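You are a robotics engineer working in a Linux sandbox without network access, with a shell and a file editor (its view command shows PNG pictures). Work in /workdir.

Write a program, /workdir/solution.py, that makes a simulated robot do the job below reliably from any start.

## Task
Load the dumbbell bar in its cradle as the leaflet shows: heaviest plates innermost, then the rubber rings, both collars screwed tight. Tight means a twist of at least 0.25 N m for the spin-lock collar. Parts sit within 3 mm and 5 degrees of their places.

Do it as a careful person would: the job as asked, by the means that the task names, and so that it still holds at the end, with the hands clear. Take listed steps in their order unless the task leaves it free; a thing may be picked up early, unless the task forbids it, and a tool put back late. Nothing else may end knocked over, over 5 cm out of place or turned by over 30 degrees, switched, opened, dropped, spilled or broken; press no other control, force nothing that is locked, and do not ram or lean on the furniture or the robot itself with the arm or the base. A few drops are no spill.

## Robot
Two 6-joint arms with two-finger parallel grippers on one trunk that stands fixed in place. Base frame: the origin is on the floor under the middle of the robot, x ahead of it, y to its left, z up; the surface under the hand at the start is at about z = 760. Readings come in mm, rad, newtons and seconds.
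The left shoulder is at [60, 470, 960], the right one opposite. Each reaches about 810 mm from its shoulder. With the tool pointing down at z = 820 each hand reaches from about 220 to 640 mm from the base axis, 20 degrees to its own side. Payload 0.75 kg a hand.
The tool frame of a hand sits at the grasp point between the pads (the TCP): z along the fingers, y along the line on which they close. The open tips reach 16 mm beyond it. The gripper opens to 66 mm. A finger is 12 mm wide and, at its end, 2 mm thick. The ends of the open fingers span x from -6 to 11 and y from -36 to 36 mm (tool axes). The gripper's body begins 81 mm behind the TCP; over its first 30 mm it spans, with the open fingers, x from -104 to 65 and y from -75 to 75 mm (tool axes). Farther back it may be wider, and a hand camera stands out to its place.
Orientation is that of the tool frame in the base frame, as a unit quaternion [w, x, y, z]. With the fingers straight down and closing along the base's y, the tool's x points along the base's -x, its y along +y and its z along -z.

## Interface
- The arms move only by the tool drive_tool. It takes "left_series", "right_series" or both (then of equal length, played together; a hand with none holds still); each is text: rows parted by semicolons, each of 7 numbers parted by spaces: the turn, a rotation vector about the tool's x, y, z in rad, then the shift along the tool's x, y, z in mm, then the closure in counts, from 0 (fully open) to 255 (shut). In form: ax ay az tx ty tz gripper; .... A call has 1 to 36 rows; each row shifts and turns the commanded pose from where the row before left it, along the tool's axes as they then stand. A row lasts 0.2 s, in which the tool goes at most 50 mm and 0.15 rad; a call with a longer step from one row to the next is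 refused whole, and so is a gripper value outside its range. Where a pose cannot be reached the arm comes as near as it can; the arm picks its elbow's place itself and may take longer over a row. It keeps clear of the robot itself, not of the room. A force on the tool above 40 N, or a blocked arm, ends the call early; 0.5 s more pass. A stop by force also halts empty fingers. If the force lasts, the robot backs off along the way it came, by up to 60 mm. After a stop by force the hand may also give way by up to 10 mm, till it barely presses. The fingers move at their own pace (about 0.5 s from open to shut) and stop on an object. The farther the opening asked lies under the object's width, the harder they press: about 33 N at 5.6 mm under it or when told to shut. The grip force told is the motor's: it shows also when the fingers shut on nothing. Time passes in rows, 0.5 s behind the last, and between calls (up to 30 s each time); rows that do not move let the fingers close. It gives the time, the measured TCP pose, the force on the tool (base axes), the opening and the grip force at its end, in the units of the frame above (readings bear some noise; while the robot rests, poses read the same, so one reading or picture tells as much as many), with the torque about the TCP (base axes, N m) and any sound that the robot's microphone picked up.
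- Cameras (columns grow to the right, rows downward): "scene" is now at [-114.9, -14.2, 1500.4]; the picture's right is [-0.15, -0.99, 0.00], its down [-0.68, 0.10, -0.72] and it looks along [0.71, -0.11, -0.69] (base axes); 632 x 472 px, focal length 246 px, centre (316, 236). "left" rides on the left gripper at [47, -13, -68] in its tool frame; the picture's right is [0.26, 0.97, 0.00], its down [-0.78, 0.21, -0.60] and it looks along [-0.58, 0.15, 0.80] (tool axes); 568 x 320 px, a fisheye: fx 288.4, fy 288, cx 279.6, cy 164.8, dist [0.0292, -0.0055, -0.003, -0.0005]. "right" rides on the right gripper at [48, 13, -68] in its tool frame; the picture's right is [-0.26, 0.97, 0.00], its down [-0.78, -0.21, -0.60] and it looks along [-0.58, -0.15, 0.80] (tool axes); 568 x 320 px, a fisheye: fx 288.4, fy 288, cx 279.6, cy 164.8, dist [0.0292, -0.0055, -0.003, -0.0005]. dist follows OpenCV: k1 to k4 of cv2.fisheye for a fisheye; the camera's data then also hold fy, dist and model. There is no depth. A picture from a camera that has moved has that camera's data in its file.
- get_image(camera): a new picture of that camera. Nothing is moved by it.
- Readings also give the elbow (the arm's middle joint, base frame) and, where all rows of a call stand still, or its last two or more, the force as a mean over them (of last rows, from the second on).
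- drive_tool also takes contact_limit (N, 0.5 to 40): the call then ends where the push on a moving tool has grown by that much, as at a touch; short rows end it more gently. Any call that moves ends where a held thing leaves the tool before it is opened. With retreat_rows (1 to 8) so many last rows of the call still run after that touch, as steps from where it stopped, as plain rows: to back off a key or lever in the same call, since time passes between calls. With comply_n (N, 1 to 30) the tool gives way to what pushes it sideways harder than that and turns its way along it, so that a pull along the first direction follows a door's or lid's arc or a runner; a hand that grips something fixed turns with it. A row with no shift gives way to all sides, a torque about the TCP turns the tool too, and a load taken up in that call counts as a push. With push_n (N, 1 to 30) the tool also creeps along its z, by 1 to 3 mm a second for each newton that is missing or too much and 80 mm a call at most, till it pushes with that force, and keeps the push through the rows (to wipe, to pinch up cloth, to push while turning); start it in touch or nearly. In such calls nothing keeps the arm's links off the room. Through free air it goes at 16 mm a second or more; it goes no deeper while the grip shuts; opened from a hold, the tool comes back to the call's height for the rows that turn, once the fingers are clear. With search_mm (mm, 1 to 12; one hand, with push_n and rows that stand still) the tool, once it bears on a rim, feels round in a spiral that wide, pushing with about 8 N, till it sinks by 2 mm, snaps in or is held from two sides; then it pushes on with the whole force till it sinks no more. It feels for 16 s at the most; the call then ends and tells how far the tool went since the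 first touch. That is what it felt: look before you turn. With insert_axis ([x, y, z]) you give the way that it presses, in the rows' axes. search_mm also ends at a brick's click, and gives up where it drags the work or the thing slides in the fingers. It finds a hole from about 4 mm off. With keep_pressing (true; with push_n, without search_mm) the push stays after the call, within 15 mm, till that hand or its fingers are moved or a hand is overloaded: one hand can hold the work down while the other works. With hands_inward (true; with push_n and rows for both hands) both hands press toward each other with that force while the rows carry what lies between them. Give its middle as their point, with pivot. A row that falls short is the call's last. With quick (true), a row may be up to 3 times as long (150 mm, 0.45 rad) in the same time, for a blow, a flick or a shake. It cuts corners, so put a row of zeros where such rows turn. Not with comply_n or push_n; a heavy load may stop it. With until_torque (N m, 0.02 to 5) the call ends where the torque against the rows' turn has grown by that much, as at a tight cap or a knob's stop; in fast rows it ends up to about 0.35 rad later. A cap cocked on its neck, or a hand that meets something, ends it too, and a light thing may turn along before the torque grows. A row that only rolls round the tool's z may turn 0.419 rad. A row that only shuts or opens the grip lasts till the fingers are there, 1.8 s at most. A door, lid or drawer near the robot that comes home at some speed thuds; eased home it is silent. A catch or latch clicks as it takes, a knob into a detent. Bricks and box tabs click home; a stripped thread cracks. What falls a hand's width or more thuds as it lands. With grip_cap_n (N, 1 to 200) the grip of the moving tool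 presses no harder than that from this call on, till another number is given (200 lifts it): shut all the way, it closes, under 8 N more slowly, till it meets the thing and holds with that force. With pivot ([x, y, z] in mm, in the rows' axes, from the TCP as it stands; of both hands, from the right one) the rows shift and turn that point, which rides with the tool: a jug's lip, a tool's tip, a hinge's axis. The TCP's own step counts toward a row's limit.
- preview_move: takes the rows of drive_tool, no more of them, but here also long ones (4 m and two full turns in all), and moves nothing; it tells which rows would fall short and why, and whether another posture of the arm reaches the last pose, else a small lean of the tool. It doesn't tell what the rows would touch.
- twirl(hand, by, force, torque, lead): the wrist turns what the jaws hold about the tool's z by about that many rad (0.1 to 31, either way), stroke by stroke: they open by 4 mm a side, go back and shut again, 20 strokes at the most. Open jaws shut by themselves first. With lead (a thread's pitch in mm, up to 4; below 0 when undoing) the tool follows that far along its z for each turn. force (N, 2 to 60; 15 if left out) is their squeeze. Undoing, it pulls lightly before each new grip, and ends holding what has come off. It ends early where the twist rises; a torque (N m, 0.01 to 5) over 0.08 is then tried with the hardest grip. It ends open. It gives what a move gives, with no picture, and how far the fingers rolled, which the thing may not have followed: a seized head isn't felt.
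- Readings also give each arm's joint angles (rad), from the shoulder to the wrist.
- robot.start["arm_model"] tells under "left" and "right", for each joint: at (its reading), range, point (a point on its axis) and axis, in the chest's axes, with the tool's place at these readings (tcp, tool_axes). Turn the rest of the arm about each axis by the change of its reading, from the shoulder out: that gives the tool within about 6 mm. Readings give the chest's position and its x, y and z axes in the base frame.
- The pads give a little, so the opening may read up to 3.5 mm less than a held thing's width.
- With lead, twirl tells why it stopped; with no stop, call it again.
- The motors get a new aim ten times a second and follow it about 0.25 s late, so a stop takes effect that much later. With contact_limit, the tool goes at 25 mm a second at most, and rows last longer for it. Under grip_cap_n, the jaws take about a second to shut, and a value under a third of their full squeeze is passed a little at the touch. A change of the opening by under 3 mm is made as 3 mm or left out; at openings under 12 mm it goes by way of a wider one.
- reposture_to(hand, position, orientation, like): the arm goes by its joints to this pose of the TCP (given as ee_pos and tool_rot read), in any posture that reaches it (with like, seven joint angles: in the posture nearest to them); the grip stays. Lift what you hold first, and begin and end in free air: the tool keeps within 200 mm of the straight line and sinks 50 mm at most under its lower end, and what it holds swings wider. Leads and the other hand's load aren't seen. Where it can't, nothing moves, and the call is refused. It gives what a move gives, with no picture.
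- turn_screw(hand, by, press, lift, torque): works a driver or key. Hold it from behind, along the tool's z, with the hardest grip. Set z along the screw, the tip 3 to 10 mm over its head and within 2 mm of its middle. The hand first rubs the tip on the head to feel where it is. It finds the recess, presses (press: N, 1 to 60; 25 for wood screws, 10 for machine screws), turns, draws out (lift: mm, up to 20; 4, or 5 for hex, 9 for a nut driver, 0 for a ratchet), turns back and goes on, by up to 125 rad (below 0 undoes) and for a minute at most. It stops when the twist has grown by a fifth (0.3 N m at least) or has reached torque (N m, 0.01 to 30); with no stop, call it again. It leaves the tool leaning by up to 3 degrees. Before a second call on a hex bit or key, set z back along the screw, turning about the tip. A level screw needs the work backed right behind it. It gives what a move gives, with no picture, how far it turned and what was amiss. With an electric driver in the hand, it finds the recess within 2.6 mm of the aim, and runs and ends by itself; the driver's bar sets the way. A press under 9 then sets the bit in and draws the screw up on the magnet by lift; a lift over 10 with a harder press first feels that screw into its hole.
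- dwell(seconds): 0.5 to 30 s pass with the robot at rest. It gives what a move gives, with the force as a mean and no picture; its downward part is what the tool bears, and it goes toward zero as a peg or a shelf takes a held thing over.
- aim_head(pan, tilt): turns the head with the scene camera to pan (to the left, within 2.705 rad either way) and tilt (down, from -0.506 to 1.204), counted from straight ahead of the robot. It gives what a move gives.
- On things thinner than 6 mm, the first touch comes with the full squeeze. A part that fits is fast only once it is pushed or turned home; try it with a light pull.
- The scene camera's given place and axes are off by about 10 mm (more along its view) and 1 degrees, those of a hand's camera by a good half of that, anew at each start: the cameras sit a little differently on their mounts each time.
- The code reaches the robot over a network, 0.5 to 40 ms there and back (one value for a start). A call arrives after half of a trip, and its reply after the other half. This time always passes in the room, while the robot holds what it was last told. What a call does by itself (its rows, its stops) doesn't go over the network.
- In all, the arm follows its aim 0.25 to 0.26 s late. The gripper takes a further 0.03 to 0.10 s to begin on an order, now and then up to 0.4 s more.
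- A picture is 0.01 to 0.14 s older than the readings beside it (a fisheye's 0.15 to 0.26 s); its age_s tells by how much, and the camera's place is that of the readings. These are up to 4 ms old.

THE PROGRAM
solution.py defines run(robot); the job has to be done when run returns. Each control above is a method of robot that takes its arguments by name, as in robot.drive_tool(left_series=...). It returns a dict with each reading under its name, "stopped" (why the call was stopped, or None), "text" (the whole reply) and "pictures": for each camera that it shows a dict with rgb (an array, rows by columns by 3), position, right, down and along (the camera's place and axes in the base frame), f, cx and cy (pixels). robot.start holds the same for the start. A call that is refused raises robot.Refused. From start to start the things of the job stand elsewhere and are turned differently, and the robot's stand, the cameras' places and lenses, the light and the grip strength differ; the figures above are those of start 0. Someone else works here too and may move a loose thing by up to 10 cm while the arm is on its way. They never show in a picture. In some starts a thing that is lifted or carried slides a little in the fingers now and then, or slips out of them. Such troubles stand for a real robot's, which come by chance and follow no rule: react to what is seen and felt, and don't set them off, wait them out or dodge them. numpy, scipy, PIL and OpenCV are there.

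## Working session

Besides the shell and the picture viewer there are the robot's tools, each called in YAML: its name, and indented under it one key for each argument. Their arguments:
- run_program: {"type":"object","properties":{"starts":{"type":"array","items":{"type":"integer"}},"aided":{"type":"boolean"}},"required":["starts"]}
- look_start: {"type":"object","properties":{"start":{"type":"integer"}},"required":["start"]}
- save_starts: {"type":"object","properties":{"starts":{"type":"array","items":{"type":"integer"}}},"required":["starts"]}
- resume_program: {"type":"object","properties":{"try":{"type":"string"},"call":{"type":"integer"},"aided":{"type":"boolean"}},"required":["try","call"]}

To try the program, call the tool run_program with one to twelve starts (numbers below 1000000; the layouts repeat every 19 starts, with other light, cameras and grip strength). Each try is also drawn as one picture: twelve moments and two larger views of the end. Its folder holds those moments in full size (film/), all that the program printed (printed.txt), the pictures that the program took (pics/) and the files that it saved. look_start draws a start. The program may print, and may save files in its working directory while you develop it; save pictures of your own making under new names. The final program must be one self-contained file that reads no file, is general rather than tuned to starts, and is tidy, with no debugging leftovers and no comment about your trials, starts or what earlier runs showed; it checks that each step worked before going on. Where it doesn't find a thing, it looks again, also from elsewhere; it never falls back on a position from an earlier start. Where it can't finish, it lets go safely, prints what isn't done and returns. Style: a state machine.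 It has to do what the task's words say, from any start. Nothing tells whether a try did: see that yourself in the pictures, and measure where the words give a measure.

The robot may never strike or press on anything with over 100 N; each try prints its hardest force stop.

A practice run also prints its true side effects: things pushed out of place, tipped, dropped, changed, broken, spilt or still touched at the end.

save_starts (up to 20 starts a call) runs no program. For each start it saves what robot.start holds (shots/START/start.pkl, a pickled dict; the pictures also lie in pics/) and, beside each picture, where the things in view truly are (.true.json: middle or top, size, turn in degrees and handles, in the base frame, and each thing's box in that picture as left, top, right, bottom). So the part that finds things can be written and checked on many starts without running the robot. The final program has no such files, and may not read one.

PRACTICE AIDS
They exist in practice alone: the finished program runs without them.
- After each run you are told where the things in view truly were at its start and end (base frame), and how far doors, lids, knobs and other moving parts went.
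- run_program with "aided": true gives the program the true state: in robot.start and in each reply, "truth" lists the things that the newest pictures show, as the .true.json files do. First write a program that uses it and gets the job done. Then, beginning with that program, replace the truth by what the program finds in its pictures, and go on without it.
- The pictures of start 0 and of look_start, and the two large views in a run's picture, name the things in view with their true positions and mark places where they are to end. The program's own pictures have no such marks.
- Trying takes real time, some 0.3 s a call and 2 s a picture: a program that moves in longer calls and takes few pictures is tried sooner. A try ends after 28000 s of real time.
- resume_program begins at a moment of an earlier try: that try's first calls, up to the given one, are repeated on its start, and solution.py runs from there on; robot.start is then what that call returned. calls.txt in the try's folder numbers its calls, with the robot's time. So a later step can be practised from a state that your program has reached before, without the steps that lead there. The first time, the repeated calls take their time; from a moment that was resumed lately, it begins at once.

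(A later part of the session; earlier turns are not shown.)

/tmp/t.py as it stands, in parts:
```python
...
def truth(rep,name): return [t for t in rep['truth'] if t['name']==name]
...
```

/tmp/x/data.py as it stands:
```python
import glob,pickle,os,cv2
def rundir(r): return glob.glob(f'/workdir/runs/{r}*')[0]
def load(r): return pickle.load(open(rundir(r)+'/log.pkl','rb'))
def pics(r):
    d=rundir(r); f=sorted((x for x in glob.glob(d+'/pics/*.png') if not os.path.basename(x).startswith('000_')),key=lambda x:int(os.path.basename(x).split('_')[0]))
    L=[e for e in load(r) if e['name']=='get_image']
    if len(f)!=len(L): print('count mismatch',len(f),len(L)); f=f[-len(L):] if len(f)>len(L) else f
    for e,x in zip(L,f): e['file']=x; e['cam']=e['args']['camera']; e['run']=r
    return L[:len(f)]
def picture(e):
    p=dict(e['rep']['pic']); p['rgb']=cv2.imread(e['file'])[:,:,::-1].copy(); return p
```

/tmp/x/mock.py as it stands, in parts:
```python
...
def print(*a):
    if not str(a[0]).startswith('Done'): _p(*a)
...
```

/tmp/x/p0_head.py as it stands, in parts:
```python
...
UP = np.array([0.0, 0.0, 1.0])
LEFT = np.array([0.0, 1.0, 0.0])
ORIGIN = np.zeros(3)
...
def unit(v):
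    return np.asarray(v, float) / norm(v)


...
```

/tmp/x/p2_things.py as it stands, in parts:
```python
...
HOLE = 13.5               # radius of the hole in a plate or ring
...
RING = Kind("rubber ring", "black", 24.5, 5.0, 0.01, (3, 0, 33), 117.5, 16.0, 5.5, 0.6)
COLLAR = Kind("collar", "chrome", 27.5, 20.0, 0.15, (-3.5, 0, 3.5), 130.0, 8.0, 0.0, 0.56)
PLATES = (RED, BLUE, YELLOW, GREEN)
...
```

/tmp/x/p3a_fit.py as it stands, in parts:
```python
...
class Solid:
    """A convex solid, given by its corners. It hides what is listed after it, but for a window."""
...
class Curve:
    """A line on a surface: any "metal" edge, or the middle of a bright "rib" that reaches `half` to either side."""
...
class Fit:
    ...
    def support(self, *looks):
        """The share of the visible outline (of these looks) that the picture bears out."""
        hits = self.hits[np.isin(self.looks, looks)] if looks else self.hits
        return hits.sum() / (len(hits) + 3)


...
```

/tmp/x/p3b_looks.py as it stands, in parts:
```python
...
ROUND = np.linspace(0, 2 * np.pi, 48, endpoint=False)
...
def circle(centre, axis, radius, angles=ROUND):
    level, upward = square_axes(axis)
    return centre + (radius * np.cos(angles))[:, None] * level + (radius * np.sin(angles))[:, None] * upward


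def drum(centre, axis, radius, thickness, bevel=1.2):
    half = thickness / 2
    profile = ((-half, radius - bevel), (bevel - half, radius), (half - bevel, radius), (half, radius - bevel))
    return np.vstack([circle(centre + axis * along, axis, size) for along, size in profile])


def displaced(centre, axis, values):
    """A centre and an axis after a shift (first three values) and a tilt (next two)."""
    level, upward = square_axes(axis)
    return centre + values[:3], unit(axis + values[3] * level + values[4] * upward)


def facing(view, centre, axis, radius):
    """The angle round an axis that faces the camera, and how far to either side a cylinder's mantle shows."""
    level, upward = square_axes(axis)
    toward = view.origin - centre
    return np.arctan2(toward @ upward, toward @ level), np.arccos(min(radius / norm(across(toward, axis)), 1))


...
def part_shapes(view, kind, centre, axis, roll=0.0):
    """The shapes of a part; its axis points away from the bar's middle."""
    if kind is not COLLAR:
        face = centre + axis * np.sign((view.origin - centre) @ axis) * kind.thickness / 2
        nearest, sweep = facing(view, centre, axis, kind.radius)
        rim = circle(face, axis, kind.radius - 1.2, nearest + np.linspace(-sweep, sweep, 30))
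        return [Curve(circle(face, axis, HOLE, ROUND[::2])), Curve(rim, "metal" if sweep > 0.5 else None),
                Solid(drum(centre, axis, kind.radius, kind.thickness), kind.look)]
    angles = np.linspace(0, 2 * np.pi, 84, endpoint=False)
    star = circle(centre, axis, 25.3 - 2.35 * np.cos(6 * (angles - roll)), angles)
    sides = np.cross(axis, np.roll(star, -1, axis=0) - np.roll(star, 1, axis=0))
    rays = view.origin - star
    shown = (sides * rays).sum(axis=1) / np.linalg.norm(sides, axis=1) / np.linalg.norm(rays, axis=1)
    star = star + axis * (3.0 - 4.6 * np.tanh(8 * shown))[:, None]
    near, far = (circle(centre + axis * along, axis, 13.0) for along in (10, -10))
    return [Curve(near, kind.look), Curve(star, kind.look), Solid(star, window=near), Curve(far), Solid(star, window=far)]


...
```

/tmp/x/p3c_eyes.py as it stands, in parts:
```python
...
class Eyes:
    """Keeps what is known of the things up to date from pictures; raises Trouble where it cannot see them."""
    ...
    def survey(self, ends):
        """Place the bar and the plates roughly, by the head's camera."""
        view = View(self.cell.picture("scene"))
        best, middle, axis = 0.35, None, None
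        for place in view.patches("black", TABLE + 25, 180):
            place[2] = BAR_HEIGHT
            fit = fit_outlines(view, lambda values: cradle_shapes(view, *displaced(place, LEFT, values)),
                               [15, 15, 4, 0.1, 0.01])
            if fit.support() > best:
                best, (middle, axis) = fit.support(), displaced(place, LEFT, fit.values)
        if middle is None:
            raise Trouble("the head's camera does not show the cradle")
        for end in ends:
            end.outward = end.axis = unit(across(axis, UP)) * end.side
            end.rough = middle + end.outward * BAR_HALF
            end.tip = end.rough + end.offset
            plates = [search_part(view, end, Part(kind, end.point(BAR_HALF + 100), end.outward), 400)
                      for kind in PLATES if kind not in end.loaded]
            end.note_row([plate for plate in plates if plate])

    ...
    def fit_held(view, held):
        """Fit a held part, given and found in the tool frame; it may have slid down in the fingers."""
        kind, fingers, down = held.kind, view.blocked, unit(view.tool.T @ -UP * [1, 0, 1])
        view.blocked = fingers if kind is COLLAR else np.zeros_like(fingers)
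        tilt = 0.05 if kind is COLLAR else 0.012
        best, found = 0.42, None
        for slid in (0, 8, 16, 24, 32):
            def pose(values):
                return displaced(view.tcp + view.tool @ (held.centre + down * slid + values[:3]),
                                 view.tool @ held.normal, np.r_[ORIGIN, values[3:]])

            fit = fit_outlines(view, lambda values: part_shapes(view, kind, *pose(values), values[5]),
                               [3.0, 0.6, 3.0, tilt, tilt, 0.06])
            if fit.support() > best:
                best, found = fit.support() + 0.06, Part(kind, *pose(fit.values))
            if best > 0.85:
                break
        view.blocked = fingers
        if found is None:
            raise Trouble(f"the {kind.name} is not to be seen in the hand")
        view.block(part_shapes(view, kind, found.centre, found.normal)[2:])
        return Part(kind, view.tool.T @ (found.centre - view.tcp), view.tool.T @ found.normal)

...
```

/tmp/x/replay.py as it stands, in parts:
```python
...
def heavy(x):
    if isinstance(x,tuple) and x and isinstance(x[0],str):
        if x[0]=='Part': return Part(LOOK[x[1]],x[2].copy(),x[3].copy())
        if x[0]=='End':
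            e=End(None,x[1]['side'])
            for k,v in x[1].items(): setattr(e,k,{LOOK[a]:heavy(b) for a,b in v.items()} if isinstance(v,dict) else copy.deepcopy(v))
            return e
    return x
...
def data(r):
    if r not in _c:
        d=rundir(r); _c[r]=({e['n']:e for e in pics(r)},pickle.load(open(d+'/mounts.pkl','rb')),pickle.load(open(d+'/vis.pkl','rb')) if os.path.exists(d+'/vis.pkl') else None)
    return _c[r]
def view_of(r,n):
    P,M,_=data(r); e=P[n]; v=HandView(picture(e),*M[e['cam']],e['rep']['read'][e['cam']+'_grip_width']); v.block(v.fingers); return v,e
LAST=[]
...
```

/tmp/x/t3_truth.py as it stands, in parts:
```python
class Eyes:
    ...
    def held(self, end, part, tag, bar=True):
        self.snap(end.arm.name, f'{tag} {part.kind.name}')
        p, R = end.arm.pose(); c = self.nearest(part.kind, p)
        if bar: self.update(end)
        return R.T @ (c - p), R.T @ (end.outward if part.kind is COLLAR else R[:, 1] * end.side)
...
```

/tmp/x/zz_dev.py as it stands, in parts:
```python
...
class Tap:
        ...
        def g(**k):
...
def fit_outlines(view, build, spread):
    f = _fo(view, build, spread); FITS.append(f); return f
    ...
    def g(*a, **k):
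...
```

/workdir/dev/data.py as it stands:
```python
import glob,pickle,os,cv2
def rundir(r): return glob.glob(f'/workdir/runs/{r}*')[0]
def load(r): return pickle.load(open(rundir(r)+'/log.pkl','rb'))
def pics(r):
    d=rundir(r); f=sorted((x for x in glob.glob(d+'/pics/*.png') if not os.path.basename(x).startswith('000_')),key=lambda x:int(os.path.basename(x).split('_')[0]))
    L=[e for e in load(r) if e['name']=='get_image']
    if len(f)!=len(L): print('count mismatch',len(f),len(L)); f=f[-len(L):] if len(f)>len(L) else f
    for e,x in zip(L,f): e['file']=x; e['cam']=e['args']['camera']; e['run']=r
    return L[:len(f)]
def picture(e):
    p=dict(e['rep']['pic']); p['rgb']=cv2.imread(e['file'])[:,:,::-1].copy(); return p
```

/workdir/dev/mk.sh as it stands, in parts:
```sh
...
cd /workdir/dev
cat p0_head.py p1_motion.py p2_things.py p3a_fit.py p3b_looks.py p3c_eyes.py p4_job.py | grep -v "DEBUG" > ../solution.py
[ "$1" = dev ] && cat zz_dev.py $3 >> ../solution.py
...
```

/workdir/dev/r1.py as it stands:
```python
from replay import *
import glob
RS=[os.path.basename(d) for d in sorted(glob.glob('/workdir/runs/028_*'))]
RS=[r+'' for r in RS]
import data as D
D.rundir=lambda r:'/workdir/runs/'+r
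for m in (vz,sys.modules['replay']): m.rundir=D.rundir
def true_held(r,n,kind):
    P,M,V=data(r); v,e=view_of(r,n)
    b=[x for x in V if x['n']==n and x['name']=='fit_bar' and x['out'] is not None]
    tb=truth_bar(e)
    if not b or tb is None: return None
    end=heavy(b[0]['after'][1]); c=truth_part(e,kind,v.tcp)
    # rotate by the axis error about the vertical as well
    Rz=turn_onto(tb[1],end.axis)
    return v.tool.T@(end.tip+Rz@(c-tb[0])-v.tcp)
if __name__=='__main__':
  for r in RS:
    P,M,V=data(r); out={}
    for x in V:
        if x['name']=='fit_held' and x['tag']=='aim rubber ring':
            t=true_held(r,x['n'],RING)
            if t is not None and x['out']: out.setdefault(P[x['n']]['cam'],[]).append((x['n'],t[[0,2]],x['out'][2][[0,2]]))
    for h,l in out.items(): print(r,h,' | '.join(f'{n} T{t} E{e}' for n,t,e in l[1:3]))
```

```bash
cd /workdir/dev; export OMP_NUM_THREADS=1 OPENBLAS_NUM_THREADS=1; python3 - <<'E'
import re
s=open('data.py').read()
s=s.replace("def rundir(r): return glob.glob(f'/workdir/runs/{r}*')[0]","def rundir(r): return f'/workdir/runs/{r}' if os.path.isdir(f'/workdir/runs/{r}') else glob.glob(f'/workdir/runs/{r}*')[0]")
open('data.py','w').write(s)
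s=open('p3b_looks.py').read()
old=s[s.index("    if kind is not COLLAR:\n        face ="):s.index("    angles = np.linspace(0, 2 * np.pi, 84")]
new='''    if kind is not COLLAR:
        toward = unit(view.origin - centre) @ axis
        face, edges = centre + axis * np.sign(toward) * kind.thickness / 2, "metal"
        if kind is RING and abs(toward) < 0.35:
            edges = None
        nearest, sweep = facing(view, centre, axis, kind.radius)
        rim = circle(face, axis, kind.radius - 1.2, nearest + np.linspace(-sweep, sweep, 30))
        return [Curve(circle(face, axis, HOLE, ROUND[::2]), edges), Curve(rim, edges if sweep > 0.5 else None),
                Solid(drum(centre, axis, kind.radius, kind.thickness), kind.look)]
'''
s=s.replace(old,new); open('p3b_looks.py','w').write(s)
s=open('p3c_eyes.py').read()
old=s[s.index("        kind, fingers, down = held.kind"):s.index("            if fit.support() > best:\n                best, found = fit.support() + 0.06")]
new='''        kind, fingers, down = held.kind, view.blocked, unit(view.tool.T @ -UP * [1, 0, 1])
        view.blocked = np.zeros_like(fingers) if kind in PLATES else fingers
        ways, tilt = np.array([down, LEFT, np.cross(down, LEFT)]), 0.05 if kind is COLLAR else 0.012
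        spread = [*((5.0, 0.6, 0.4) if kind is RING else (3.0, 0.6, 3.0)), tilt, tilt, 0.06]
        best, found = 0.42, None
        for slid in (0, 8, 16, 24, 32):
            def pose(values):
                return displaced(view.tcp + view.tool @ (held.centre + down * slid + values[:3] @ ways),
                                 view.tool @ held.normal, np.r_[ORIGIN, values[3:]])

            fit = fit_outlines(view, lambda values: part_shapes(view, kind, *pose(values), values[5]), spread)
'''
s=s.replace(old,new); open('p3c_eyes.py','w').write(s)
E
cat > r2.py <<'E'
from r1 import *
import replay
from multiprocessing import Pool
def job(r):
    P,M,V=data(r); out=[]; truth={}
    for x in V:
        if x['name']=='fit_held' and x['tag']=='aim rubber ring':
            t=true_held(r,x['n'],RING)
            if t is not None: truth.setdefault(P[x['n']]['cam'],[]).append(t)
    for x in V:
        if x['name']=='fit_held' and x['tag'].endswith('rubber ring'):
            cam=P[x['n']]['cam']
            if cam not in truth: continue
            T=np.median(truth[cam][:3],axis=0); row=[]
            for up in (0,12,24):
                v,e=view_of(r,x['n']); LAST.clear(); h=heavy(x['args'][1]); down=unit(v.tool.T@-UP*[1,0,1]); h.centre=np.array(RING.spot)-down*up
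                try: f=Eyes.fit_held(v,h); row.append(f"{(f.centre-T)[[0,2]]} {f.centre[1]:.1f}"+(' '+' '.join(f'{g.support():.2f}/{len(g.hits)}' for g,_ in LAST) if up==0 else ''))
                except Trouble: row.append('NONE '+' '.join(f'{g.support():.2f}' for g,_ in LAST))
            out.append(f"{r[4:]} {cam[0]} {x['n']} {x['tag'][:4]} "+' || '.join(row))
    return out
if __name__=='__main__':
    with Pool(2) as p:
        for o in p.map(job,RS): print('\n'.join(o))
E
time python3 r2.py > /tmp/r2.txt; awk 'NR%2==1' /tmp/r2.txt | cut -c1-170
```

```text
start0 l 436 lift [ 0.  -1.1] -0.1 0.90/38 || [-0.  -1.7] -0.2 || [-1.1 -5.6] -0.7
start0 l 442 aim  [-0.1 -1.8] -0.1 0.93/37 || [-0.4 -2.4] -0.1 || [-1.9 -4.5] -0.3
start0 r 480 lift [-0.7  5. ] -1.1 0.90/47 || [-2.1  2.7] -1.0 || [-1.9  2.9] -1.0
start0 r 486 aim  [-0.7  4.7] -0.9 0.90/46 || [-3.1  1.4] -0.7 || [-1.9  2.8] -0.8
start1 l 477 lift [-0.1  1.5] -0.2 0.93/41 || [-0.5  0.8] -0.2 || [-1.7 -0.8] -0.3
start1 l 483 aim  [-0.3  1.6] 0.1 0.93/40 || [-1.   0.3] 0.0 || [-2.3 -2. ] -0.1
start1 r 634 lift [0.2 0.3] 0.1 0.94/47 || [-0.9 -1. ] 0.3 || [0.2 0.2] 0.1
start1 r 640 aim  [0.1 0.3] -0.0 0.94/47 || [-0.8 -0.8] 0.1 || [0.1 0.2] -0.0
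start11 l 495 lift [ 1.4 -0.9] -0.0 0.94/44 || [ 1.4 -1.5] -0.1 || [ 0.3 -7.5] -0.8
start11 l 501 aim  [ 1.4 -1.1] -0.0 0.94/44 || [ 1.3 -1.5] -0.1 || [ 0.9 -2.6] -0.2
start11 r 543 lift [-0.9  0.5] -0.4 0.93/39 || [-0.9  0.4] -0.4 || [-0.9  0.4] -0.4
start11 r 549 aim  [-1.1  0.5] -0.3 0.93/39 || [-1.1  0.5] -0.3 || [-1.1  0.5] -0.3
start13 l 489 lift [ 0.4 -2.3] -0.6 0.92/34 || [ 0.3 -2.6] -0.6 || [-1.  -4.4] -0.7
start13 l 495 aim  [ 0.2 -2.5] -0.4 0.92/34 || [-0. -3.] -0.5 || [-1.6 -5.4] -0.6
start13 r 550 lift [-0.2  0.3] 0.2 0.91/44 || [-1.5 -1.5] 0.3 || [-0.1  0.4] 0.2
start13 r 556 aim  [-0.1  0.3] 0.1 0.94/44 || [-0.7 -0.6] 0.2 || [-0.2  0.3] 0.1
start14 l 458 lift [-0.2  2.3] 0.4 0.91/40 || [-1.3  0.5] 0.2 || [-0.3  1.9] 0.4
start14 l 464 aim  [-0.2  2.1] 0.4 0.91/40 || [-1.5  0.3] 0.3 || [-2.8 -1.6] 0.2
start14 r 510 lift [1.1 0.5] -0.2 0.79/44 0.79/44 0.81/44 0.43/51 0.46/49 || [ 1.2 -0.5] -0.0 || [ 1.1 -0.9] 0.0
start14 r 531 aim  [ 0.6 -1.4] 0.0 0.93/42 || [ 0.4 -1.9] 0.1 || [-0.7 -3.7] 0.3
start14 r 535 aim  [ 0.6 -1.4] 0.1 0.93/42 || [ 0.4 -1.9] 0.1 || [-0.8 -3.9] 0.3
start14 r 566 aim  [ 0.5 -1.5] -0.3 0.93/42 || [ 0.3 -2. ] -0.2 || [-0.8 -3.9] -0.0
start17 l 534 lift [0.4 1.5] 0.8 0.93/40 || [-3.2 -3.5] 0.3 || [-1.2 -0.7] 0.5
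start17 l 540 aim  [0.3 1.4] 0.6 0.93/40 || [-1.2 -0.9] 0.4 || [-2.7 -3. ] 0.2
start17 r 619 lift [-0.  3.] -0.8 0.90/39 || [-2.4 -0.5] -0.6 || [-5.2 -4.6] -0.3
start17 r 625 aim  [-0.2  2.6] -0.7 0.93/39 || [-1.9  0.1] -0.5 || [-3.6 -2.3] -0.4

start3 l 514 lift [-0.3 -0.4] 0.3 0.92/36 || [-0.3 -0.5] 0.3 || [-0.5 -0.8] 0.3
start3 l 520 aim  [-0.4 -0.6] 0.2 0.92/36 || [-1.7 -2.5] 0.1 || [-0.4 -0.7] 0.2
start3 r 571 lift [1.  2.1] -0.5 0.90/36 || [0.6 1.3] -0.5 || [0.6 1.4] -0.5
start3 r 577 aim  [0.5 1.2] -0.4 0.89/35 || [-0.8 -0.5] -0.2 || [0.3 0.8] -0.4
start4 l 437 lift [-0.7  1.6] 0.5 0.93/40 || [-1.9 -0.1] 0.3 || [-3.  -1.7] 0.2
start4 l 443 aim  [-0.9  1.4] 0.4 0.93/39 || [-1.8  0.1] 0.3 || [-2.9 -1.6] 0.2
start4 r 478 lift [ 0.4 -0.9] 0.1 0.90/38 || [ 0.2 -1.3] 0.1 || [-1.2 -3.3] 0.2
start4 r 484 aim  [ 0.4 -1. ] -0.1 0.93/38 || [-0.2 -1.9] -0.0 || [-1.8 -4.1] 0.1
start5 l 473 lift [ 0.3 -0. ] -0.2 0.92/36 || [ 0.2 -0.3] -0.2 || [-0.8 -1.7] -0.3
start5 l 479 aim  [ 0.2 -0.1] -0.1 0.92/36 || [-0.  -0.5] -0.1 || [-1.2 -2.7] -0.3
start5 r 528 lift [-0.8  3.4] -1.1 0.93/40 || [-2.3  1.2] -0.9 || [-4.1 -1.3] -0.7
start5 r 534 aim  [-0.9  3.2] -0.9 0.93/40 || [-1.4  2.4] -0.8 || [-2.8  0.4] -0.6
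start6 l 561 lift [-1.9  1.4] 0.5 0.90/45 || [-1.8  1.4] 0.5 || [-1.9  1.4] 0.5
start6 l 567 aim  [-1.8  1.6] 0.5 0.92/46 || [-1.9  1.4] 0.5 || [-1.8  1.6] 0.5
start6 r 615 lift [0.4 0.7] 0.3 0.89/50 || [0.  0.2] 0.3 || [0.3 0.6] 0.3
start6 r 621 aim  [0.5 1.3] 0.0 0.92/49 || [-0.4 -0.2] 0.1 || [0.4 0.8] 0.0
start7 l 453 lift [0.1 0.7] 0.3 0.93/41 || [0.1 0. ] 0.3 || [-0.3 -2.1] 0.0
start7 l 459 aim  [0.3 0.1] 0.3 0.93/41 || [-0.3 -0.8] 0.2 || [ 0.2 -0. ] 0.3
start7 r 495 lift [-0.7  1.5] -0.2 0.93/39 || [-1.9 -0.2] -0.0 || [-0.7  1.4] -0.2
start7 r 501 aim  [-0.6  1.6] -0.3 0.93/37 || [-1.9 -0.2] -0.1 || [-0.7  1.4] -0.3
real	0m17.141s
user	0m28.419s
sys	0m0.734s
```

```bash
cd /workdir/dev; export OMP_NUM_THREADS=1 OPENBLAS_NUM_THREADS=1; cat > r3.py <<'E'
from r1 import *
from multiprocessing import Pool
def job(r):
    P,M,V=data(r); out=[]; truth={}
    for x in V:
        if x['name']=='fit_held' and x['tag']=='aim rubber ring':
            t=true_held(r,x['n'],RING)
            if t is not None: truth.setdefault(P[x['n']]['cam'],[]).append(t)
    for cam in truth:
        T=np.median(truth[cam][:3],axis=0); row=[]
        ns=[x for x in V if x['name']=='fit_held' and x['tag'].endswith('rubber ring') and P[x['n']]['cam']==cam][:4]
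        for up in (0,5,12,20,28):
            h=heavy(ns[0]['args'][1]); v,e=view_of(r,ns[0]['n']); h.centre=np.array(RING.spot)-unit(v.tool.T@-UP*[1,0,1])*up
            for x in ns:
                v,e=view_of(r,x['n'])
                try: h=Eyes.fit_held(v,h)
                except Trouble: print('NONE',r,x['n'],up)
            row.append((h.centre-T)[[0,2]])
        out.append(row)
    return out
if __name__=='__main__':
    with Pool(2) as p: A=np.array(sum(p.map(job,RS),[]))
    print('mean',A.mean(0).tolist().__repr__()[:0],A.mean(0).ravel(),'\nrms',np.sqrt((A**2).sum(2).mean(0)),'max',np.sqrt((A**2).sum(2)).max(0))
E
for sp in "5.0, 0.6, 0.4" "2.5, 0.6, 1.5" "2.0, 0.6, 2.0" "1.5, 0.6, 1.5" "2.5, 0.4, 2.5"; do sed -i -E "s/\(\([0-9., ]+\) if kind is RING else/(($sp) if kind is RING else/" p3c_eyes.py; echo "$sp"; python3 r3.py; done
```

```text
5.0, 0.6, 0.4
mean  [-0.1  0.7 -0.1  0.6 -0.1  0.5 -0.1  0.4 -0.1  0.5] 
rms [1.9 1.9 1.9 2.  2. ] max [5.  4.9 4.9 4.9 4.9]
2.5, 0.6, 1.5
mean  [ 0.  -0.1  0.3 -1.3  0.4 -2.3  0.5 -2.5  0.5 -2.5] 
rms [1.5 2.  3.5 3.9 3.9] max [ 3.3  3.9  7.4 10.2 10.2]
2.0, 0.6, 2.0
mean  [ 0.1 -0.4  0.4 -2.2  0.5 -2.9  0.5 -2.9  0.5 -2.9] 
rms [1.2 2.6 4.2 4.2 4.2] max [2.4 4.9 9.3 9.3 9.3]
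1.5, 0.6, 1.5
mean  [ 0.1 -0.3  0.4 -1.8  0.5 -2.6  0.5 -2.6  0.5 -2.6] 
rms [1.2 3.1 4.3 4.3 4.3] max [ 1.9  5.5 10.5 10.5 10.5]
2.5, 0.4, 2.5
mean  [ 0.2 -0.7  0.4 -1.8  0.6 -2.9  0.6 -2.9  0.6 -2.9] 
rms [1.2 2.2 3.7 3.7 3.7] max [2.6 3.6 6.4 6.4 6.4]
```

```bash
cd /workdir/dev; export OMP_NUM_THREADS=1 OPENBLAS_NUM_THREADS=1; sed -i -E "s/\(\([0-9., ]+\) if kind is RING else/((4.0, 0.6, 0.9) if kind is RING else/" p3c_eyes.py; python3 r3.py;  sed -i -E "s/\(\([0-9., ]+\) if kind is RING else/((4.0, 0.4, 1.2) if kind is RING else/" p3c_eyes.py; python3 r3.py; sed -i -E "s/\(\([0-9., ]+\) if kind is RING else/((5.0, 0.3, 0.9) if kind is RING else/" p3c_eyes.py; python3 r3.py;  python3 replay.py 028_start0:486 028_start5:534 028_start11:501 028_start13:495
```

```text
mean  [-0.   0.3  0.  -0.1  0.1 -0.5  0.2 -0.7  0.2 -0.7] 
rms [1.8 1.8 2.1 2.5 2.5] max [4.9 4.  4.3 6.  6. ]
mean  [ 0.1 -0.1  0.1 -0.6  0.2 -0.8  0.2 -1.1  0.2 -1.1] 
rms [1.5 1.4 2.  2.4 2.4] max [3.9 2.4 3.8 5.1 5.1]
mean  [ 0.   0.   0.1 -0.2  0.1 -0.3  0.1 -0.4  0.1 -0.4] 
rms [1.4 1.4 1.6 1.8 1.7] max [3.9 3.9 4.1 4.1 4.1]
028_start0 486 aim rubber ring ['0.94/48 bla0.94', '0.80/266 gre0.95 met0.82 rib0.49 thr0.65 yel0.93'] [array([ 6.4, -0.4, 31. ]), array([ 526.2, -125.7,  852.2])]
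028_start5 534 aim rubber ring ['0.93/40 bla0.93', '0.86/302 blu0.88 gre0.95 met0.93 red0.50 rib0.69 thr0.51 yel0.93'] [array([ 5. , -0.7, 33.4]), array([481. , -87.9, 849.2])]
028_start11 501 aim rubber ring ['0.94/44 bla0.94', '0.88/317 blu0.50 gre0.91 met0.90 rib0.74 thr0.68 yel0.94'] [array([ 3.2, -0.1, 32.5]), array([475.9, 315.2, 851.4])]
028_start13 495 aim rubber ring ['0.92/34 bla0.92', '0.86/166 gre0.89 met0.89 rib0.69 thr0.58 yel0.90'] [array([ 1.1, -0.4, 31.7]), array([476.3,  81.8, 843.2])]
```

View /workdir/view/a.png

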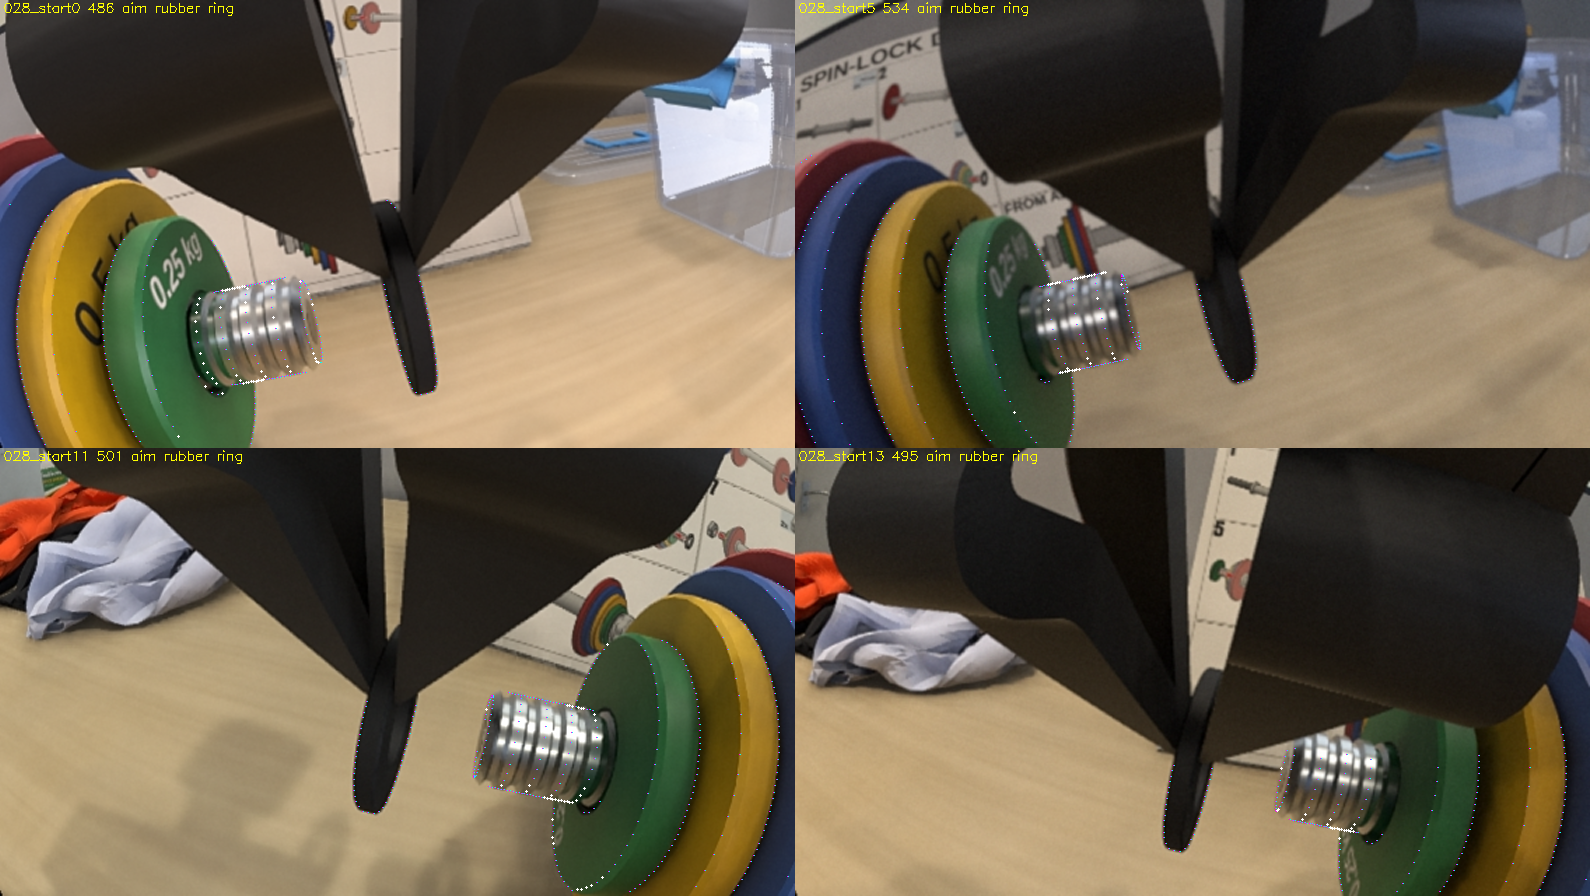

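```bash
cd /workdir/dev; sed -i -E "s/\(\([0-9., ]+\) if kind is RING else/((5.0, 0.3, 1.0) if kind is RING else/" p3c_eyes.py; cat > ev.py <<'E'
import sys; sys.path.insert(0,'/workdir/dev')
from data import *
import numpy as np
np.set_printoptions(precision=1,suppress=True,linewidth=200)
r,h,a,b=sys.argv[1],sys.argv[2],int(sys.argv[3]),int(sys.argv[4])
for e in load(r):
    R=e['rep']
    if not a<=e['n']<=b or h+'_ee_pos' not in R: continue
    T=R.get('truth') or []; B=[t for t in T if t['name']=='dumbbell bar']; s=''
    if B:
        B=B[0]; c=np.array(B['centre']); s=f"bar{c} y{B['yaw']:.0f} t{B['tilt']} "+str([d for d in sorted(round(t['centre'][1]-c[1]) for t in T if t['name'] in('change plate','rubber ring','spin-lock collar') and abs(t['centre'][0]-c[0])<15 and t['centre'][2]>835)])
    print(e['n'],len(e['args'].get(h+'_series','').split(';')),np.array(R[h+'_ee_pos']),'w',R[h+'_grip_width'],'F',np.array(R[h+'_ft_force']),'My',R[h+'_moment'][1],'j6',R[h+'_joint angles'][6],s,(R['stopped'] or '')[:60])
E
python3 ev.py 028_start11 left 832 839; python3 ev.py 028_start7 left 651 658; python3 ev.py 028_start3 left 940 946; python3 ev.py 028_start6 left 933 938
```

```text
832 2 [465.5 306.6 844.1] w 65.9 F [ 4.  -0.4 -2.2] My -0.03 j6 -0.539 bar[474. 170. 850.] y-90 t0 [-127, -115, -102, -91, -81, 80, 90, 100, 110, 118, 130] 
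833 4 [465.2 306.5 843.8] w 49.0 F [ 2.1 -0.2 -0.4] My -0.01 j6 -0.538 bar[474. 170. 850.] y-90 t0 [-127, -115, -102, -91, -81, 80, 90, 100, 110, 118, 130] 
834 3 [465.2 306.1 843.2] w 49.0 F [2.8 1.8 0.6] My 0.09 j6 -0.878 bar[474. 170. 850.] y-90 t0 [-127, -115, -102, -91, -81, 80, 90, 100, 110, 118, 130] 
835 3 [465.5 306.1 842.9] w 49.0 F [5.  2.1 0.3] My 0.06 j6 -1.227 bar[474. 170. 850.] y-90 t0 [-127, -115, -102, -91, -81, 80, 90, 100, 110, 118, 130] 
836 3 [466.  306.2 843. ] w 49.0 F [ 2.4 -0.1 -0.4] My 0.08 j6 -1.569 bar[474. 170. 850.] y-90 t0 [-127, -115, -102, -91, -81, 80, 90, 100, 110, 117, 130] 
837 3 [468.1 306.2 845.4] w 46.6 F [ 0.  -1.8  0.1] My -0.02 j6 -1.574 bar[474. 170. 850.] y-90 t0 [-124, -113, -101, -90, -80, 80, 90, 100, 110, 118, 130] stopped in row 1 (left hand): the force on the tool passed i
838 2 [468.3 305.9 845.5] w 46.6 F [ 4.7  4.7 -4. ] My 0.0 j6 -1.567 bar[474. 170. 850.] y-90 t0 [-124, -113, -101, -90, -80, 80, 90, 100, 110, 118, 130] 
839 4 [467.9 302.4 845.4] w 65.7 F [ 2.3  0.8 -4.3] My 0.01 j6 -1.564 bar[474. 170. 850.] y-90 t0 [-124, -113, -101, -90, -80, 80, 90, 100, 110, 118, 130] 
651 3 [476.3 220.7 850.8] w 47.8 F [-1.2  0.2 -0.6] My 0.03 j6 -0.869 bar[474.  70. 850.] y-90 t0 [-123, -113, -103, -91, -81, 82, 93, 105, 115, 125, 137] 
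652 3 [476.6 220.5 851.1] w 47.6 F [5.4 0.1 0.9] My 0.05 j6 -1.232 bar[474.  70. 850.] y-90 t0 [-123, -113, -103, -91, -81, 82, 93, 105, 115, 125, 137] 
653 3 [476.4 220.4 851.5] w 47.4 F [1.2 0.  0.1] My 0.04 j6 -1.567 bar[474.  70. 850.] y-90 t0 [-123, -113, -103, -91, -81, 82, 93, 105, 115, 125, 137] 
654 3 [476.5 220.2 852.3] w 46.7 F [-0.3  1.7  1.7] My 0.08 j6 -1.915 bar[474.  70. 850.] y-90 t0 [-123, -113, -103, -91, -81, 82, 93, 105, 115, 124, 137] 
655 3 [476.  220.  852.7] w 46.7 F [1.9 2.8 2.1] My 0.08 j6 -2.269 bar[474.  70. 850.] y-90 t0 [-123, -113, -103, -91, -81, 82, 93, 105, 115, 124, 137] 
656 3 [476.3 220.  853.3] w 46.7 F [-0.9 -1.  -0.6] My 0.0 j6 -2.269 bar[474.  70. 850.] y-90 t2 [-123, -113, -103, -91, -81, 82, 93, 105, 115, 123, 137] stopped in row 1 (left hand): the force on the tool passed i
657 2 [476.2 220.  853.3] w 46.7 F [ 7.9 -1.7 -8. ] My 0.0 j6 -2.272 bar[474.  70. 850.] y-90 t2 [-123, -113, -103, -91, -81, 82, 93, 105, 115, 123, 137] 
658 4 [476.3 219.9 854.1] w 65.5 F [ 2.1 -0.4 -4.8] My 0.01 j6 -2.272 bar[474.  70. 850.] y-90 t1 [-123, -113, -103, -91, -81, 82, 93, 105, 115, 123, 137] 
940 20 [517.1 160.9 845.2] w 66.0 F [-5.9  0.4  3.5] My 0.0 j6 -0.346 bar[525.  20. 850.] y-90 t0 [-123, -115, -105, -95, -81, 80, 90, 100, 110, 117, 130] 
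941 2 [516.5 160.9 847.2] w 66.0 F [-5.5  0.6  4.1] My 0.0 j6 -0.333 bar[525.  20. 850.] y-90 t0 [-123, -115, -105, -95, -81, 80, 90, 100, 110, 117, 130] 
943 2 [518.8 159.9 847.7] w 66.0 F [-6.3  0.4  3.6] My 0.01 j6 -0.33 bar[525.  20. 850.] y-90 t0 [-123, -115, -105, -95, -81, 80, 90, 100, 110, 117, 130] 
944 4 [517.3 160.  845.6] w 50.6 F [-0.7  0.8  0.2] My -0.1 j6 -0.339 bar[525.  20. 850.] y-90 t0 [-123, -115, -105, -95, -81, 80, 90, 100, 110, 117, 130] stopped in row 1 (left hand): the force on the tool passed i
945 2 [517.  159.9 845.6] w 49.9 F [ 2.2 -0.1 -7.8] My -0.12 j6 -0.342 bar[525.  20. 850.] y-90 t0 [-123, -115, -105, -95, -81, 80, 90, 100, 110, 117, 130] 
946 4 [517.3 159.8 847.5] w 66.0 F [ 2.3 -0.6 -4.4] My -0.02 j6 -0.337 bar[525.  20. 850.] y-90 t0 [-123, -115, -105, -95, -81, 80, 90, 100, 110, 117, 130] 
933 4 [450.8 201.  838.8] w 46.9 F [-2.   0.4  1.8] My 0.01 j6 -0.52 bar[474.  71. 850.] y-90 t0 [-121, -113, -102, -91, -81, 81, 93, 103, 113, 120, 133] 
934 3 [451.1 200.7 839.5] w 46.9 F [-2.1  1.2  2. ] My 0.06 j6 -0.862 bar[474.  71. 850.] y-90 t0 [-121, -113, -102, -91, -81, 81, 93, 103, 113, 120, 133] 
935 3 [451.6 200.6 840.1] w 46.9 F [-3.   2.1  2.2] My 0.1 j6 -1.21 bar[474.  71. 850.] y-90 t0 [-121, -113, -102, -92, -81, 81, 93, 103, 113, 120, 133] 
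936 3 [453.6 199.5 841.1] w 46.5 F [2.4 0.5 0. ] My 0.02 j6 -1.56 bar[476.  67. 850.] y-90 t4 [-135, -127, -116, -103, -88, 81, 91, 101, 111, 119, 133] 
937 3 [453.2 199.4 841.6] w 46.5 F [2.9 1.7 2.4] My 0.03 j6 -1.904 bar[476.  67. 850.] y-90 t4 [-135, -127, -116, -103, -88, 81, 91, 101, 111, 119, 133] 
938 3 [452.9 199.4 842.4] w 46.5 F [-0.9  2.1  3.5] My 0.03 j6 -2.255 bar[476.  67. 850.] y-90 t3 [-135, -127, -116, -103, -88, 81, 91, 101, 111, 119, 133] 
```

```bash
cd /workdir; grep -n "" runs/028_start1/out.txt | sed -n '/== call 4[0-9][0-9].*push left rubber/,/== call 6[0-9][0-9].*sight_bar right rubber/p' | cut -d: -f2- | sed -E 's/\| part.*//; s/moved.*slack/slack/; s/miss=.*//' | cut -c1-150 | awk '/press/{printf "%s %s; ", $3, $4; next} {print}' | head -60; grep -h -B2 "step_done.*collar" runs/028_*/out.txt | grep "bar #" | sed -E 's/moved.*slack/slack/' | cut -c1-170
```

```text
== call 494 t=651 real=972 push left rubber ring
   bar #497 slack [ 0.2  4.2  4.1  5.2 22.4] true [ 3.   4.   5.   7.  22.5] | 0.92/549 bla0.92 blu0.93 gre0.94 met0.80 red0.94 yel0.97
f=1.5 d=138.7; f=0.5 d=132.5; f=0.5 d=125.6;    bar #503 slack [-1.3  2.4  3.7  4.7  8.7] true [3.  4.  5.  7.  9.5] | 0.94/510 bla0.92 blu0.96 gre0.96 met0.78 red0.94 yel0.97
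f=1.5 d=125.5;    bar #507 slack [-1.7  2.   3.7  4.5  8.6] true [3.  4.  5.  7.  9.5] | 0.94/502 bla0.94 blu0.96 gre0.96 met0.78 red0.94 yel0.97
f=1.5 d=125.2;    bar #511 slack [-1.5  1.8  3.5  4.2  8.4] true [3.  4.  5.  7.  9.5] | 0.95/531 bla0.92 blu0.96 gre0.96 met0.85 red0.94 yel0.97
!! TROUBLE the rubber ring stays 8 mm from its place 
== call 511 t=672 real=995 recover left rubber ring
== call 517 t=682 real=1001 survey left rubber ring
   survey [(array([479.1, 220.9, 848.8]), array([-0.1, 57. ,  0. ]), {'red': array([291.9, 275.6, 834.9]), 'blue': array([286.3, 146.3, 827.2]), 'yell
== call 519 t=684 real=1003 sight_bar left rubber ring
   bar #521 slack [2.9 4.4 4.9 6.5 9. ] true [3.  4.  5.  7.  9.5] | 0.87/598 bla0.74 blu0.96 gre0.92 met0.92 red0.76 rib0.08 thr0.73 yel0.95
== call 521 t=687 real=1008 push left rubber ring
   bar #524 slack [-0.6  3.   4.5  5.4  9.2] true [3.  4.  5.  7.  9.5] | 0.94/522 bla0.94 blu0.97 gre0.96 met0.79 red0.92 yel0.97
f=1.5 d=125.8;    bar #528 slack [-1.3  2.3  3.9  4.7  8.8] true [3.  4.  5.  7.  9.5] | 0.94/504 bla0.92 blu0.97 gre0.96 met0.78 red0.94 yel0.97
f=1.5 d=126.6; f=0.5 d=124.3;    bar #533 slack [-1.6  1.9  3.6  4.4  8.3] true [3.  4.  5.  7.  9.5] | 0.94/506 bla0.91 blu0.96 gre0.96 met0.83 red0.92 yel0.97
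f=1.5 d=124.7;    bar #537 slack [-2.1  1.7  3.3  4.1  8.1] true [3.  4.  5.  7.  9.5] | 0.94/505 bla0.94 blu0.93 gre0.96 met0.81 red0.94 yel0.97
!! TROUBLE the rubber ring stays 8 mm from its place 
== call 537 t=708 real=1031 recover left rubber ring
== call 543 t=718 real=1037 survey left rubber ring
   survey [(array([476.3, 218.6, 849.2]), array([ 1., 57.,  0.]), {'red': array([291.9, 275.6, 834.9]), 'blue': array([286.3, 146.3, 827.2]), 'yellow'
== call 545 t=719 real=1038 sight_bar left rubber ring
   bar #547 slack [2.8 4.5 4.9 6.4 8.7] true [3.  4.  5.  7.  9.5] | 0.87/611 bla0.64 blu0.90 gre0.92 met0.93 red0.81 rib0.08 thr0.87 yel0.95
== call 547 t=723 real=1047 push left rubber ring
   bar #550 slack [-1.8  2.6  4.2  5.   9. ] true [3.  4.  5.  7.  9.5] | 0.94/514 bla0.94 blu0.97 gre0.96 met0.80 red0.93 yel0.97
f=1.5 d=125.2;    bar #556 slack [-1.7  2.3  3.9  4.7  8.5] true [3.  4.  5.  7.  9.5] | 0.93/500 bla0.92 blu0.97 gre0.96 met0.78 red0.94 yel0.97
f=1.5 d=126.2; f=0.5 d=125.4;    bar #562 slack [-1.6  2.1  3.8  4.5  8.5] true [3.  4.  5.  7.  9.5] | 0.93/502 bla0.92 blu0.96 gre0.96 met0.78 red0.92 yel0.97
f=1.5 d=127.0; f=0.5 d=125.4;    bar #567 slack [-1.8  2.   3.3  4.2  8.1] true [3.  4.  5.  7.  9.5] | 0.95/505 bla0.92 blu0.95 gre0.96 met0.83 red0.94 yel0.97
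!! TROUBLE the rubber ring stays 8 mm from its place 
== call 567 t=746 real=1076 recover left rubber ring
== call 573 t=756 real=1084 survey left rubber ring
   survey [(array([487.1, 221. , 848.8]), array([-0.2, 57. ,  0. ]), {'red': array([291.9, 275.6, 834.9]), 'blue': array([286.3, 146.3, 827.2]), 'yell
== call 575 t=758 real=1086 sight_bar left rubber ring
   bar #577 slack [3.  4.4 4.8 6.6 8.8] true [3.  4.  5.  7.  9.5] | 0.83/586 bla0.75 blu0.91 gre0.94 met0.94 red0.71 rib0.08 thr0.38 yel0.95
== call 577 t=762 real=1094 push left rubber ring
   bar #580 slack [-1.1  2.4  4.3  5.1  9.1] true [3.  4.  5.  7.  9.5] | 0.95/517 bla0.95 blu0.97 gre0.96 met0.79 red0.94 yel0.97
f=1.5 d=126.1; f=0.5 d=124.9;    bar #585 slack [-1.7  2.1  3.6  4.3  8.3] true [3.  4.  5.  7.  9.5] | 0.94/500 bla0.92 blu0.96 gre0.96 met0.80 red0.94 yel0.97
f=1.5 d=124.6;    bar #589 slack [-1.3  1.9  3.8  4.7  8.4] true [3.  4.  5.  7.  9.5] | 0.95/531 bla0.94 blu0.94 gre0.96 met0.86 red0.92 yel0.97
f=1.5 d=125.8;    bar #593 slack [-1.6  1.9  3.7  4.3  8.4] true [3.  4.  5.  7.  9.5] | 0.94/504 bla0.91 blu0.97 gre0.96 met0.81 red0.92 yel0.97
!! TROUBLE the rubber ring stays 8 mm from its place 
== call 593 t=783 real=1122 recover left rubber ring
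== call 599 t=793 real=1130 survey left rubber ring
   survey [(array([475.6, 218.9, 849.7]), array([ 0., 57.,  0.]), {'red': array([291.9, 275.6, 834.9]), 'blue': array([286.3, 146.3, 827.2]), 'yellow'
== call 601 t=795 real=1132 sight_bar left rubber ring
   bar #603 slack [3.3 4.6 4.9 6.5 8.6] true [3.  4.  5.  7.  9.5] | 0.87/604 bla0.67 blu0.94 gre0.94 met0.93 red0.78 rib0.08 thr0.84 yel0.95
== call 603 t=798 real=1139 push left rubber ring
   bar #606 slack [-1.5  2.7  3.9  4.7  8.5] true [3.  4.  5.  7.  9.5] | 0.94/515 bla0.94 blu0.96 gre0.96 met0.79 red0.94 yel0.97
f=1.5 d=125.8;    bar #611 slack [-1.3  2.1  3.6  4.4  8.3] true [3.  4.  5.  7.  9.5] | 0.94/505 bla0.92 blu0.97 gre0.96 met0.78 red0.94 yel0.97
f=1.5 d=126.6; f=0.5 d=126.0; f=1.5 d=121.3;    bar #617 slack [-1.9  1.4  2.9  4.2  4.7] true [3.  4.  5.  7.  6.5] | 0.94/508 bla0.89 blu0.95 gre0.96 met0.83 red0.93 yel0.97
== call 618 t=819 real=1165 step_done left rubber ring
== call 619 t=823 real=1168 sight_bar right rubber ring
   bar #816 slack [-0.8  0.3  0.7  0.8  0.1  0.1] true [ 0.   0.   0.   0.  -0.5  0. ] | 0.89/511 bla0.77 blu0.94 chr0.76 gre0.95 met0.84 red0.93 yel0.95
   bar #1122 slack [ 0.8 -0.4  0.6 -0.3 -1.1  0.2] true [0.  0.  0.  0.  0.5 0. ] | 0.81/523 bla0.72 blu0.93 chr0.63 gre0.92 met0.60 red0.91 yel0.96
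   bar #962 slack [-0.9  0.2  0.6  0.7 -0.4  0.2] true [ 0.   0.   0.   0.   0.5 -0. ] | 0.93/505 bla0.70 blu0.96 chr0.78 gre0.96 met0.92 red0.94 yel0.96
   bar #1246 slack [ 0.3 -0.1  0.4  0.1 -0.7  0.2] true [ 0.   0.   0.   0.  -0.5  0. ] | 0.77/498 bla0.48 blu0.80 chr0.66 gre0.80 met0.74 red0.94 yel0.75
   bar #869 slack [-0.7  0.4  0.4  0.6 -0.9 -0. ] true [ 0.   0.   0.   0.  -0.5  0. ] | 0.84/555 bla0.62 blu0.85 chr0.62 gre0.86 met0.93 red0.85 yel0.97
   bar #1198 slack [ 0.2  0.2  1.1 -0.5 -0.5  0.4] true [0.  0.  0.  0.  0.5 0. ] | 0.81/517 bla0.57 blu0.93 chr0.59 gre0.94 met0.72 red0.93 yel0.95
   bar #883 slack [0.2 0.1 0.7 0.8 0.2 0.2] true [ 0.   0.   0.   0.  -0.5  0. ] | 0.87/510 bla0.50 blu0.95 chr0.75 gre0.95 met0.77 red0.91 yel0.95
   bar #1182 slack [-0.1  0.4  0.5  0.3 -0.5  0.2] true [0.  0.  0.  0.  0.5 0. ] | 0.81/511 bla0.14 blu0.93 chr0.61 gre0.87 met0.84 red0.92 yel0.96
   bar #952 slack [-0.4  1.   1.3  1.7 -0.1  1.1] true [1.  1.  1.  1.  1.5 1. ] | 0.85/509 bla0.77 blu0.90 chr0.72 gre0.95 met0.72 red0.92 yel0.95
   bar #1231 slack [ 0.7  0.   0.8  0.  -0.6  0.6] true [0.  0.  0.  0.  0.5 0. ] | 0.81/498 bla0.76 blu0.95 chr0.65 gre0.96 met0.70 red0.77 yel0.95
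   bar #975 slack [-0.2  0.3  0.8  0.9 -0.4  0.5] true [ 0.   0.   0.   0.  -0.5  0. ] | 0.89/523 bla0.77 blu0.92 chr0.72 gre0.96 met0.85 red0.90 yel0.96
   bar #1277 slack [ 0.5  0.1  0.8 -0.4 -0.2  0.4] true [ 0.   0.   0.   0.  -0.5  0. ] | 0.83/548 bla0.72 blu0.96 chr0.73 gre0.92 met0.67 red0.95 yel0.86
   bar #815 slack [-1.1  0.2  1.   1.3 -0.6 -0. ] true [ 0.   0.   0.   0.  -0.5  0. ] | 0.89/538 bla0.83 blu0.95 chr0.70 gre0.90 met0.87 red0.94 yel0.96
   bar #1097 slack [ 0.4 -0.2  0.5 -0.  -0.7  0. ] true [0.  0.  0.  0.  0.5 0. ] | 0.86/511 bla0.66 blu0.96 chr0.74 gre0.90 met0.72 red0.95 yel0.94
   bar #840 slack [-0.8  0.2  0.5  0.8 -0.3 -0.1] true [ 0.   0.   0.   0.  -0.5  0. ] | 0.90/492 bla0.79 blu0.96 chr0.73 gre0.95 met0.85 red0.94 yel0.96
   bar #1128 slack [-0.7  0.   0.7  0.7 -1.   0.2] true [ 0.   0.   0.   0.  -0.5  0. ] | 0.81/518 bla0.59 blu0.90 chr0.64 gre0.64 met0.89 red0.83 yel0.96
   bar #1011 slack [-0.8 -0.1  0.3  0.4  0.3 -0. ] true [ 0.   0.   0.   0.  -0.5  0. ] | 0.91/500 bla0.80 blu0.94 chr0.76 gre0.95 met0.87 red0.92 yel0.96
   bar #832 slack [ 0.1 -0.   0.5  0.7 -0.7  0.1] true [0.  0.  0.  0.  0.5 0. ] | 0.83/569 bla0.89 blu0.90 chr0.55 gre0.92 met0.74 red0.95 yel0.95
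   bar #1138 slack [-0.4  0.5  1.   0.5 -0.9  0.4] true [ 0.   0.   0.   0.  -0.5  0. ] | 0.77/511 bla0.37 blu0.94 chr0.57 gre0.58 met0.85 red0.91 yel0.95
```

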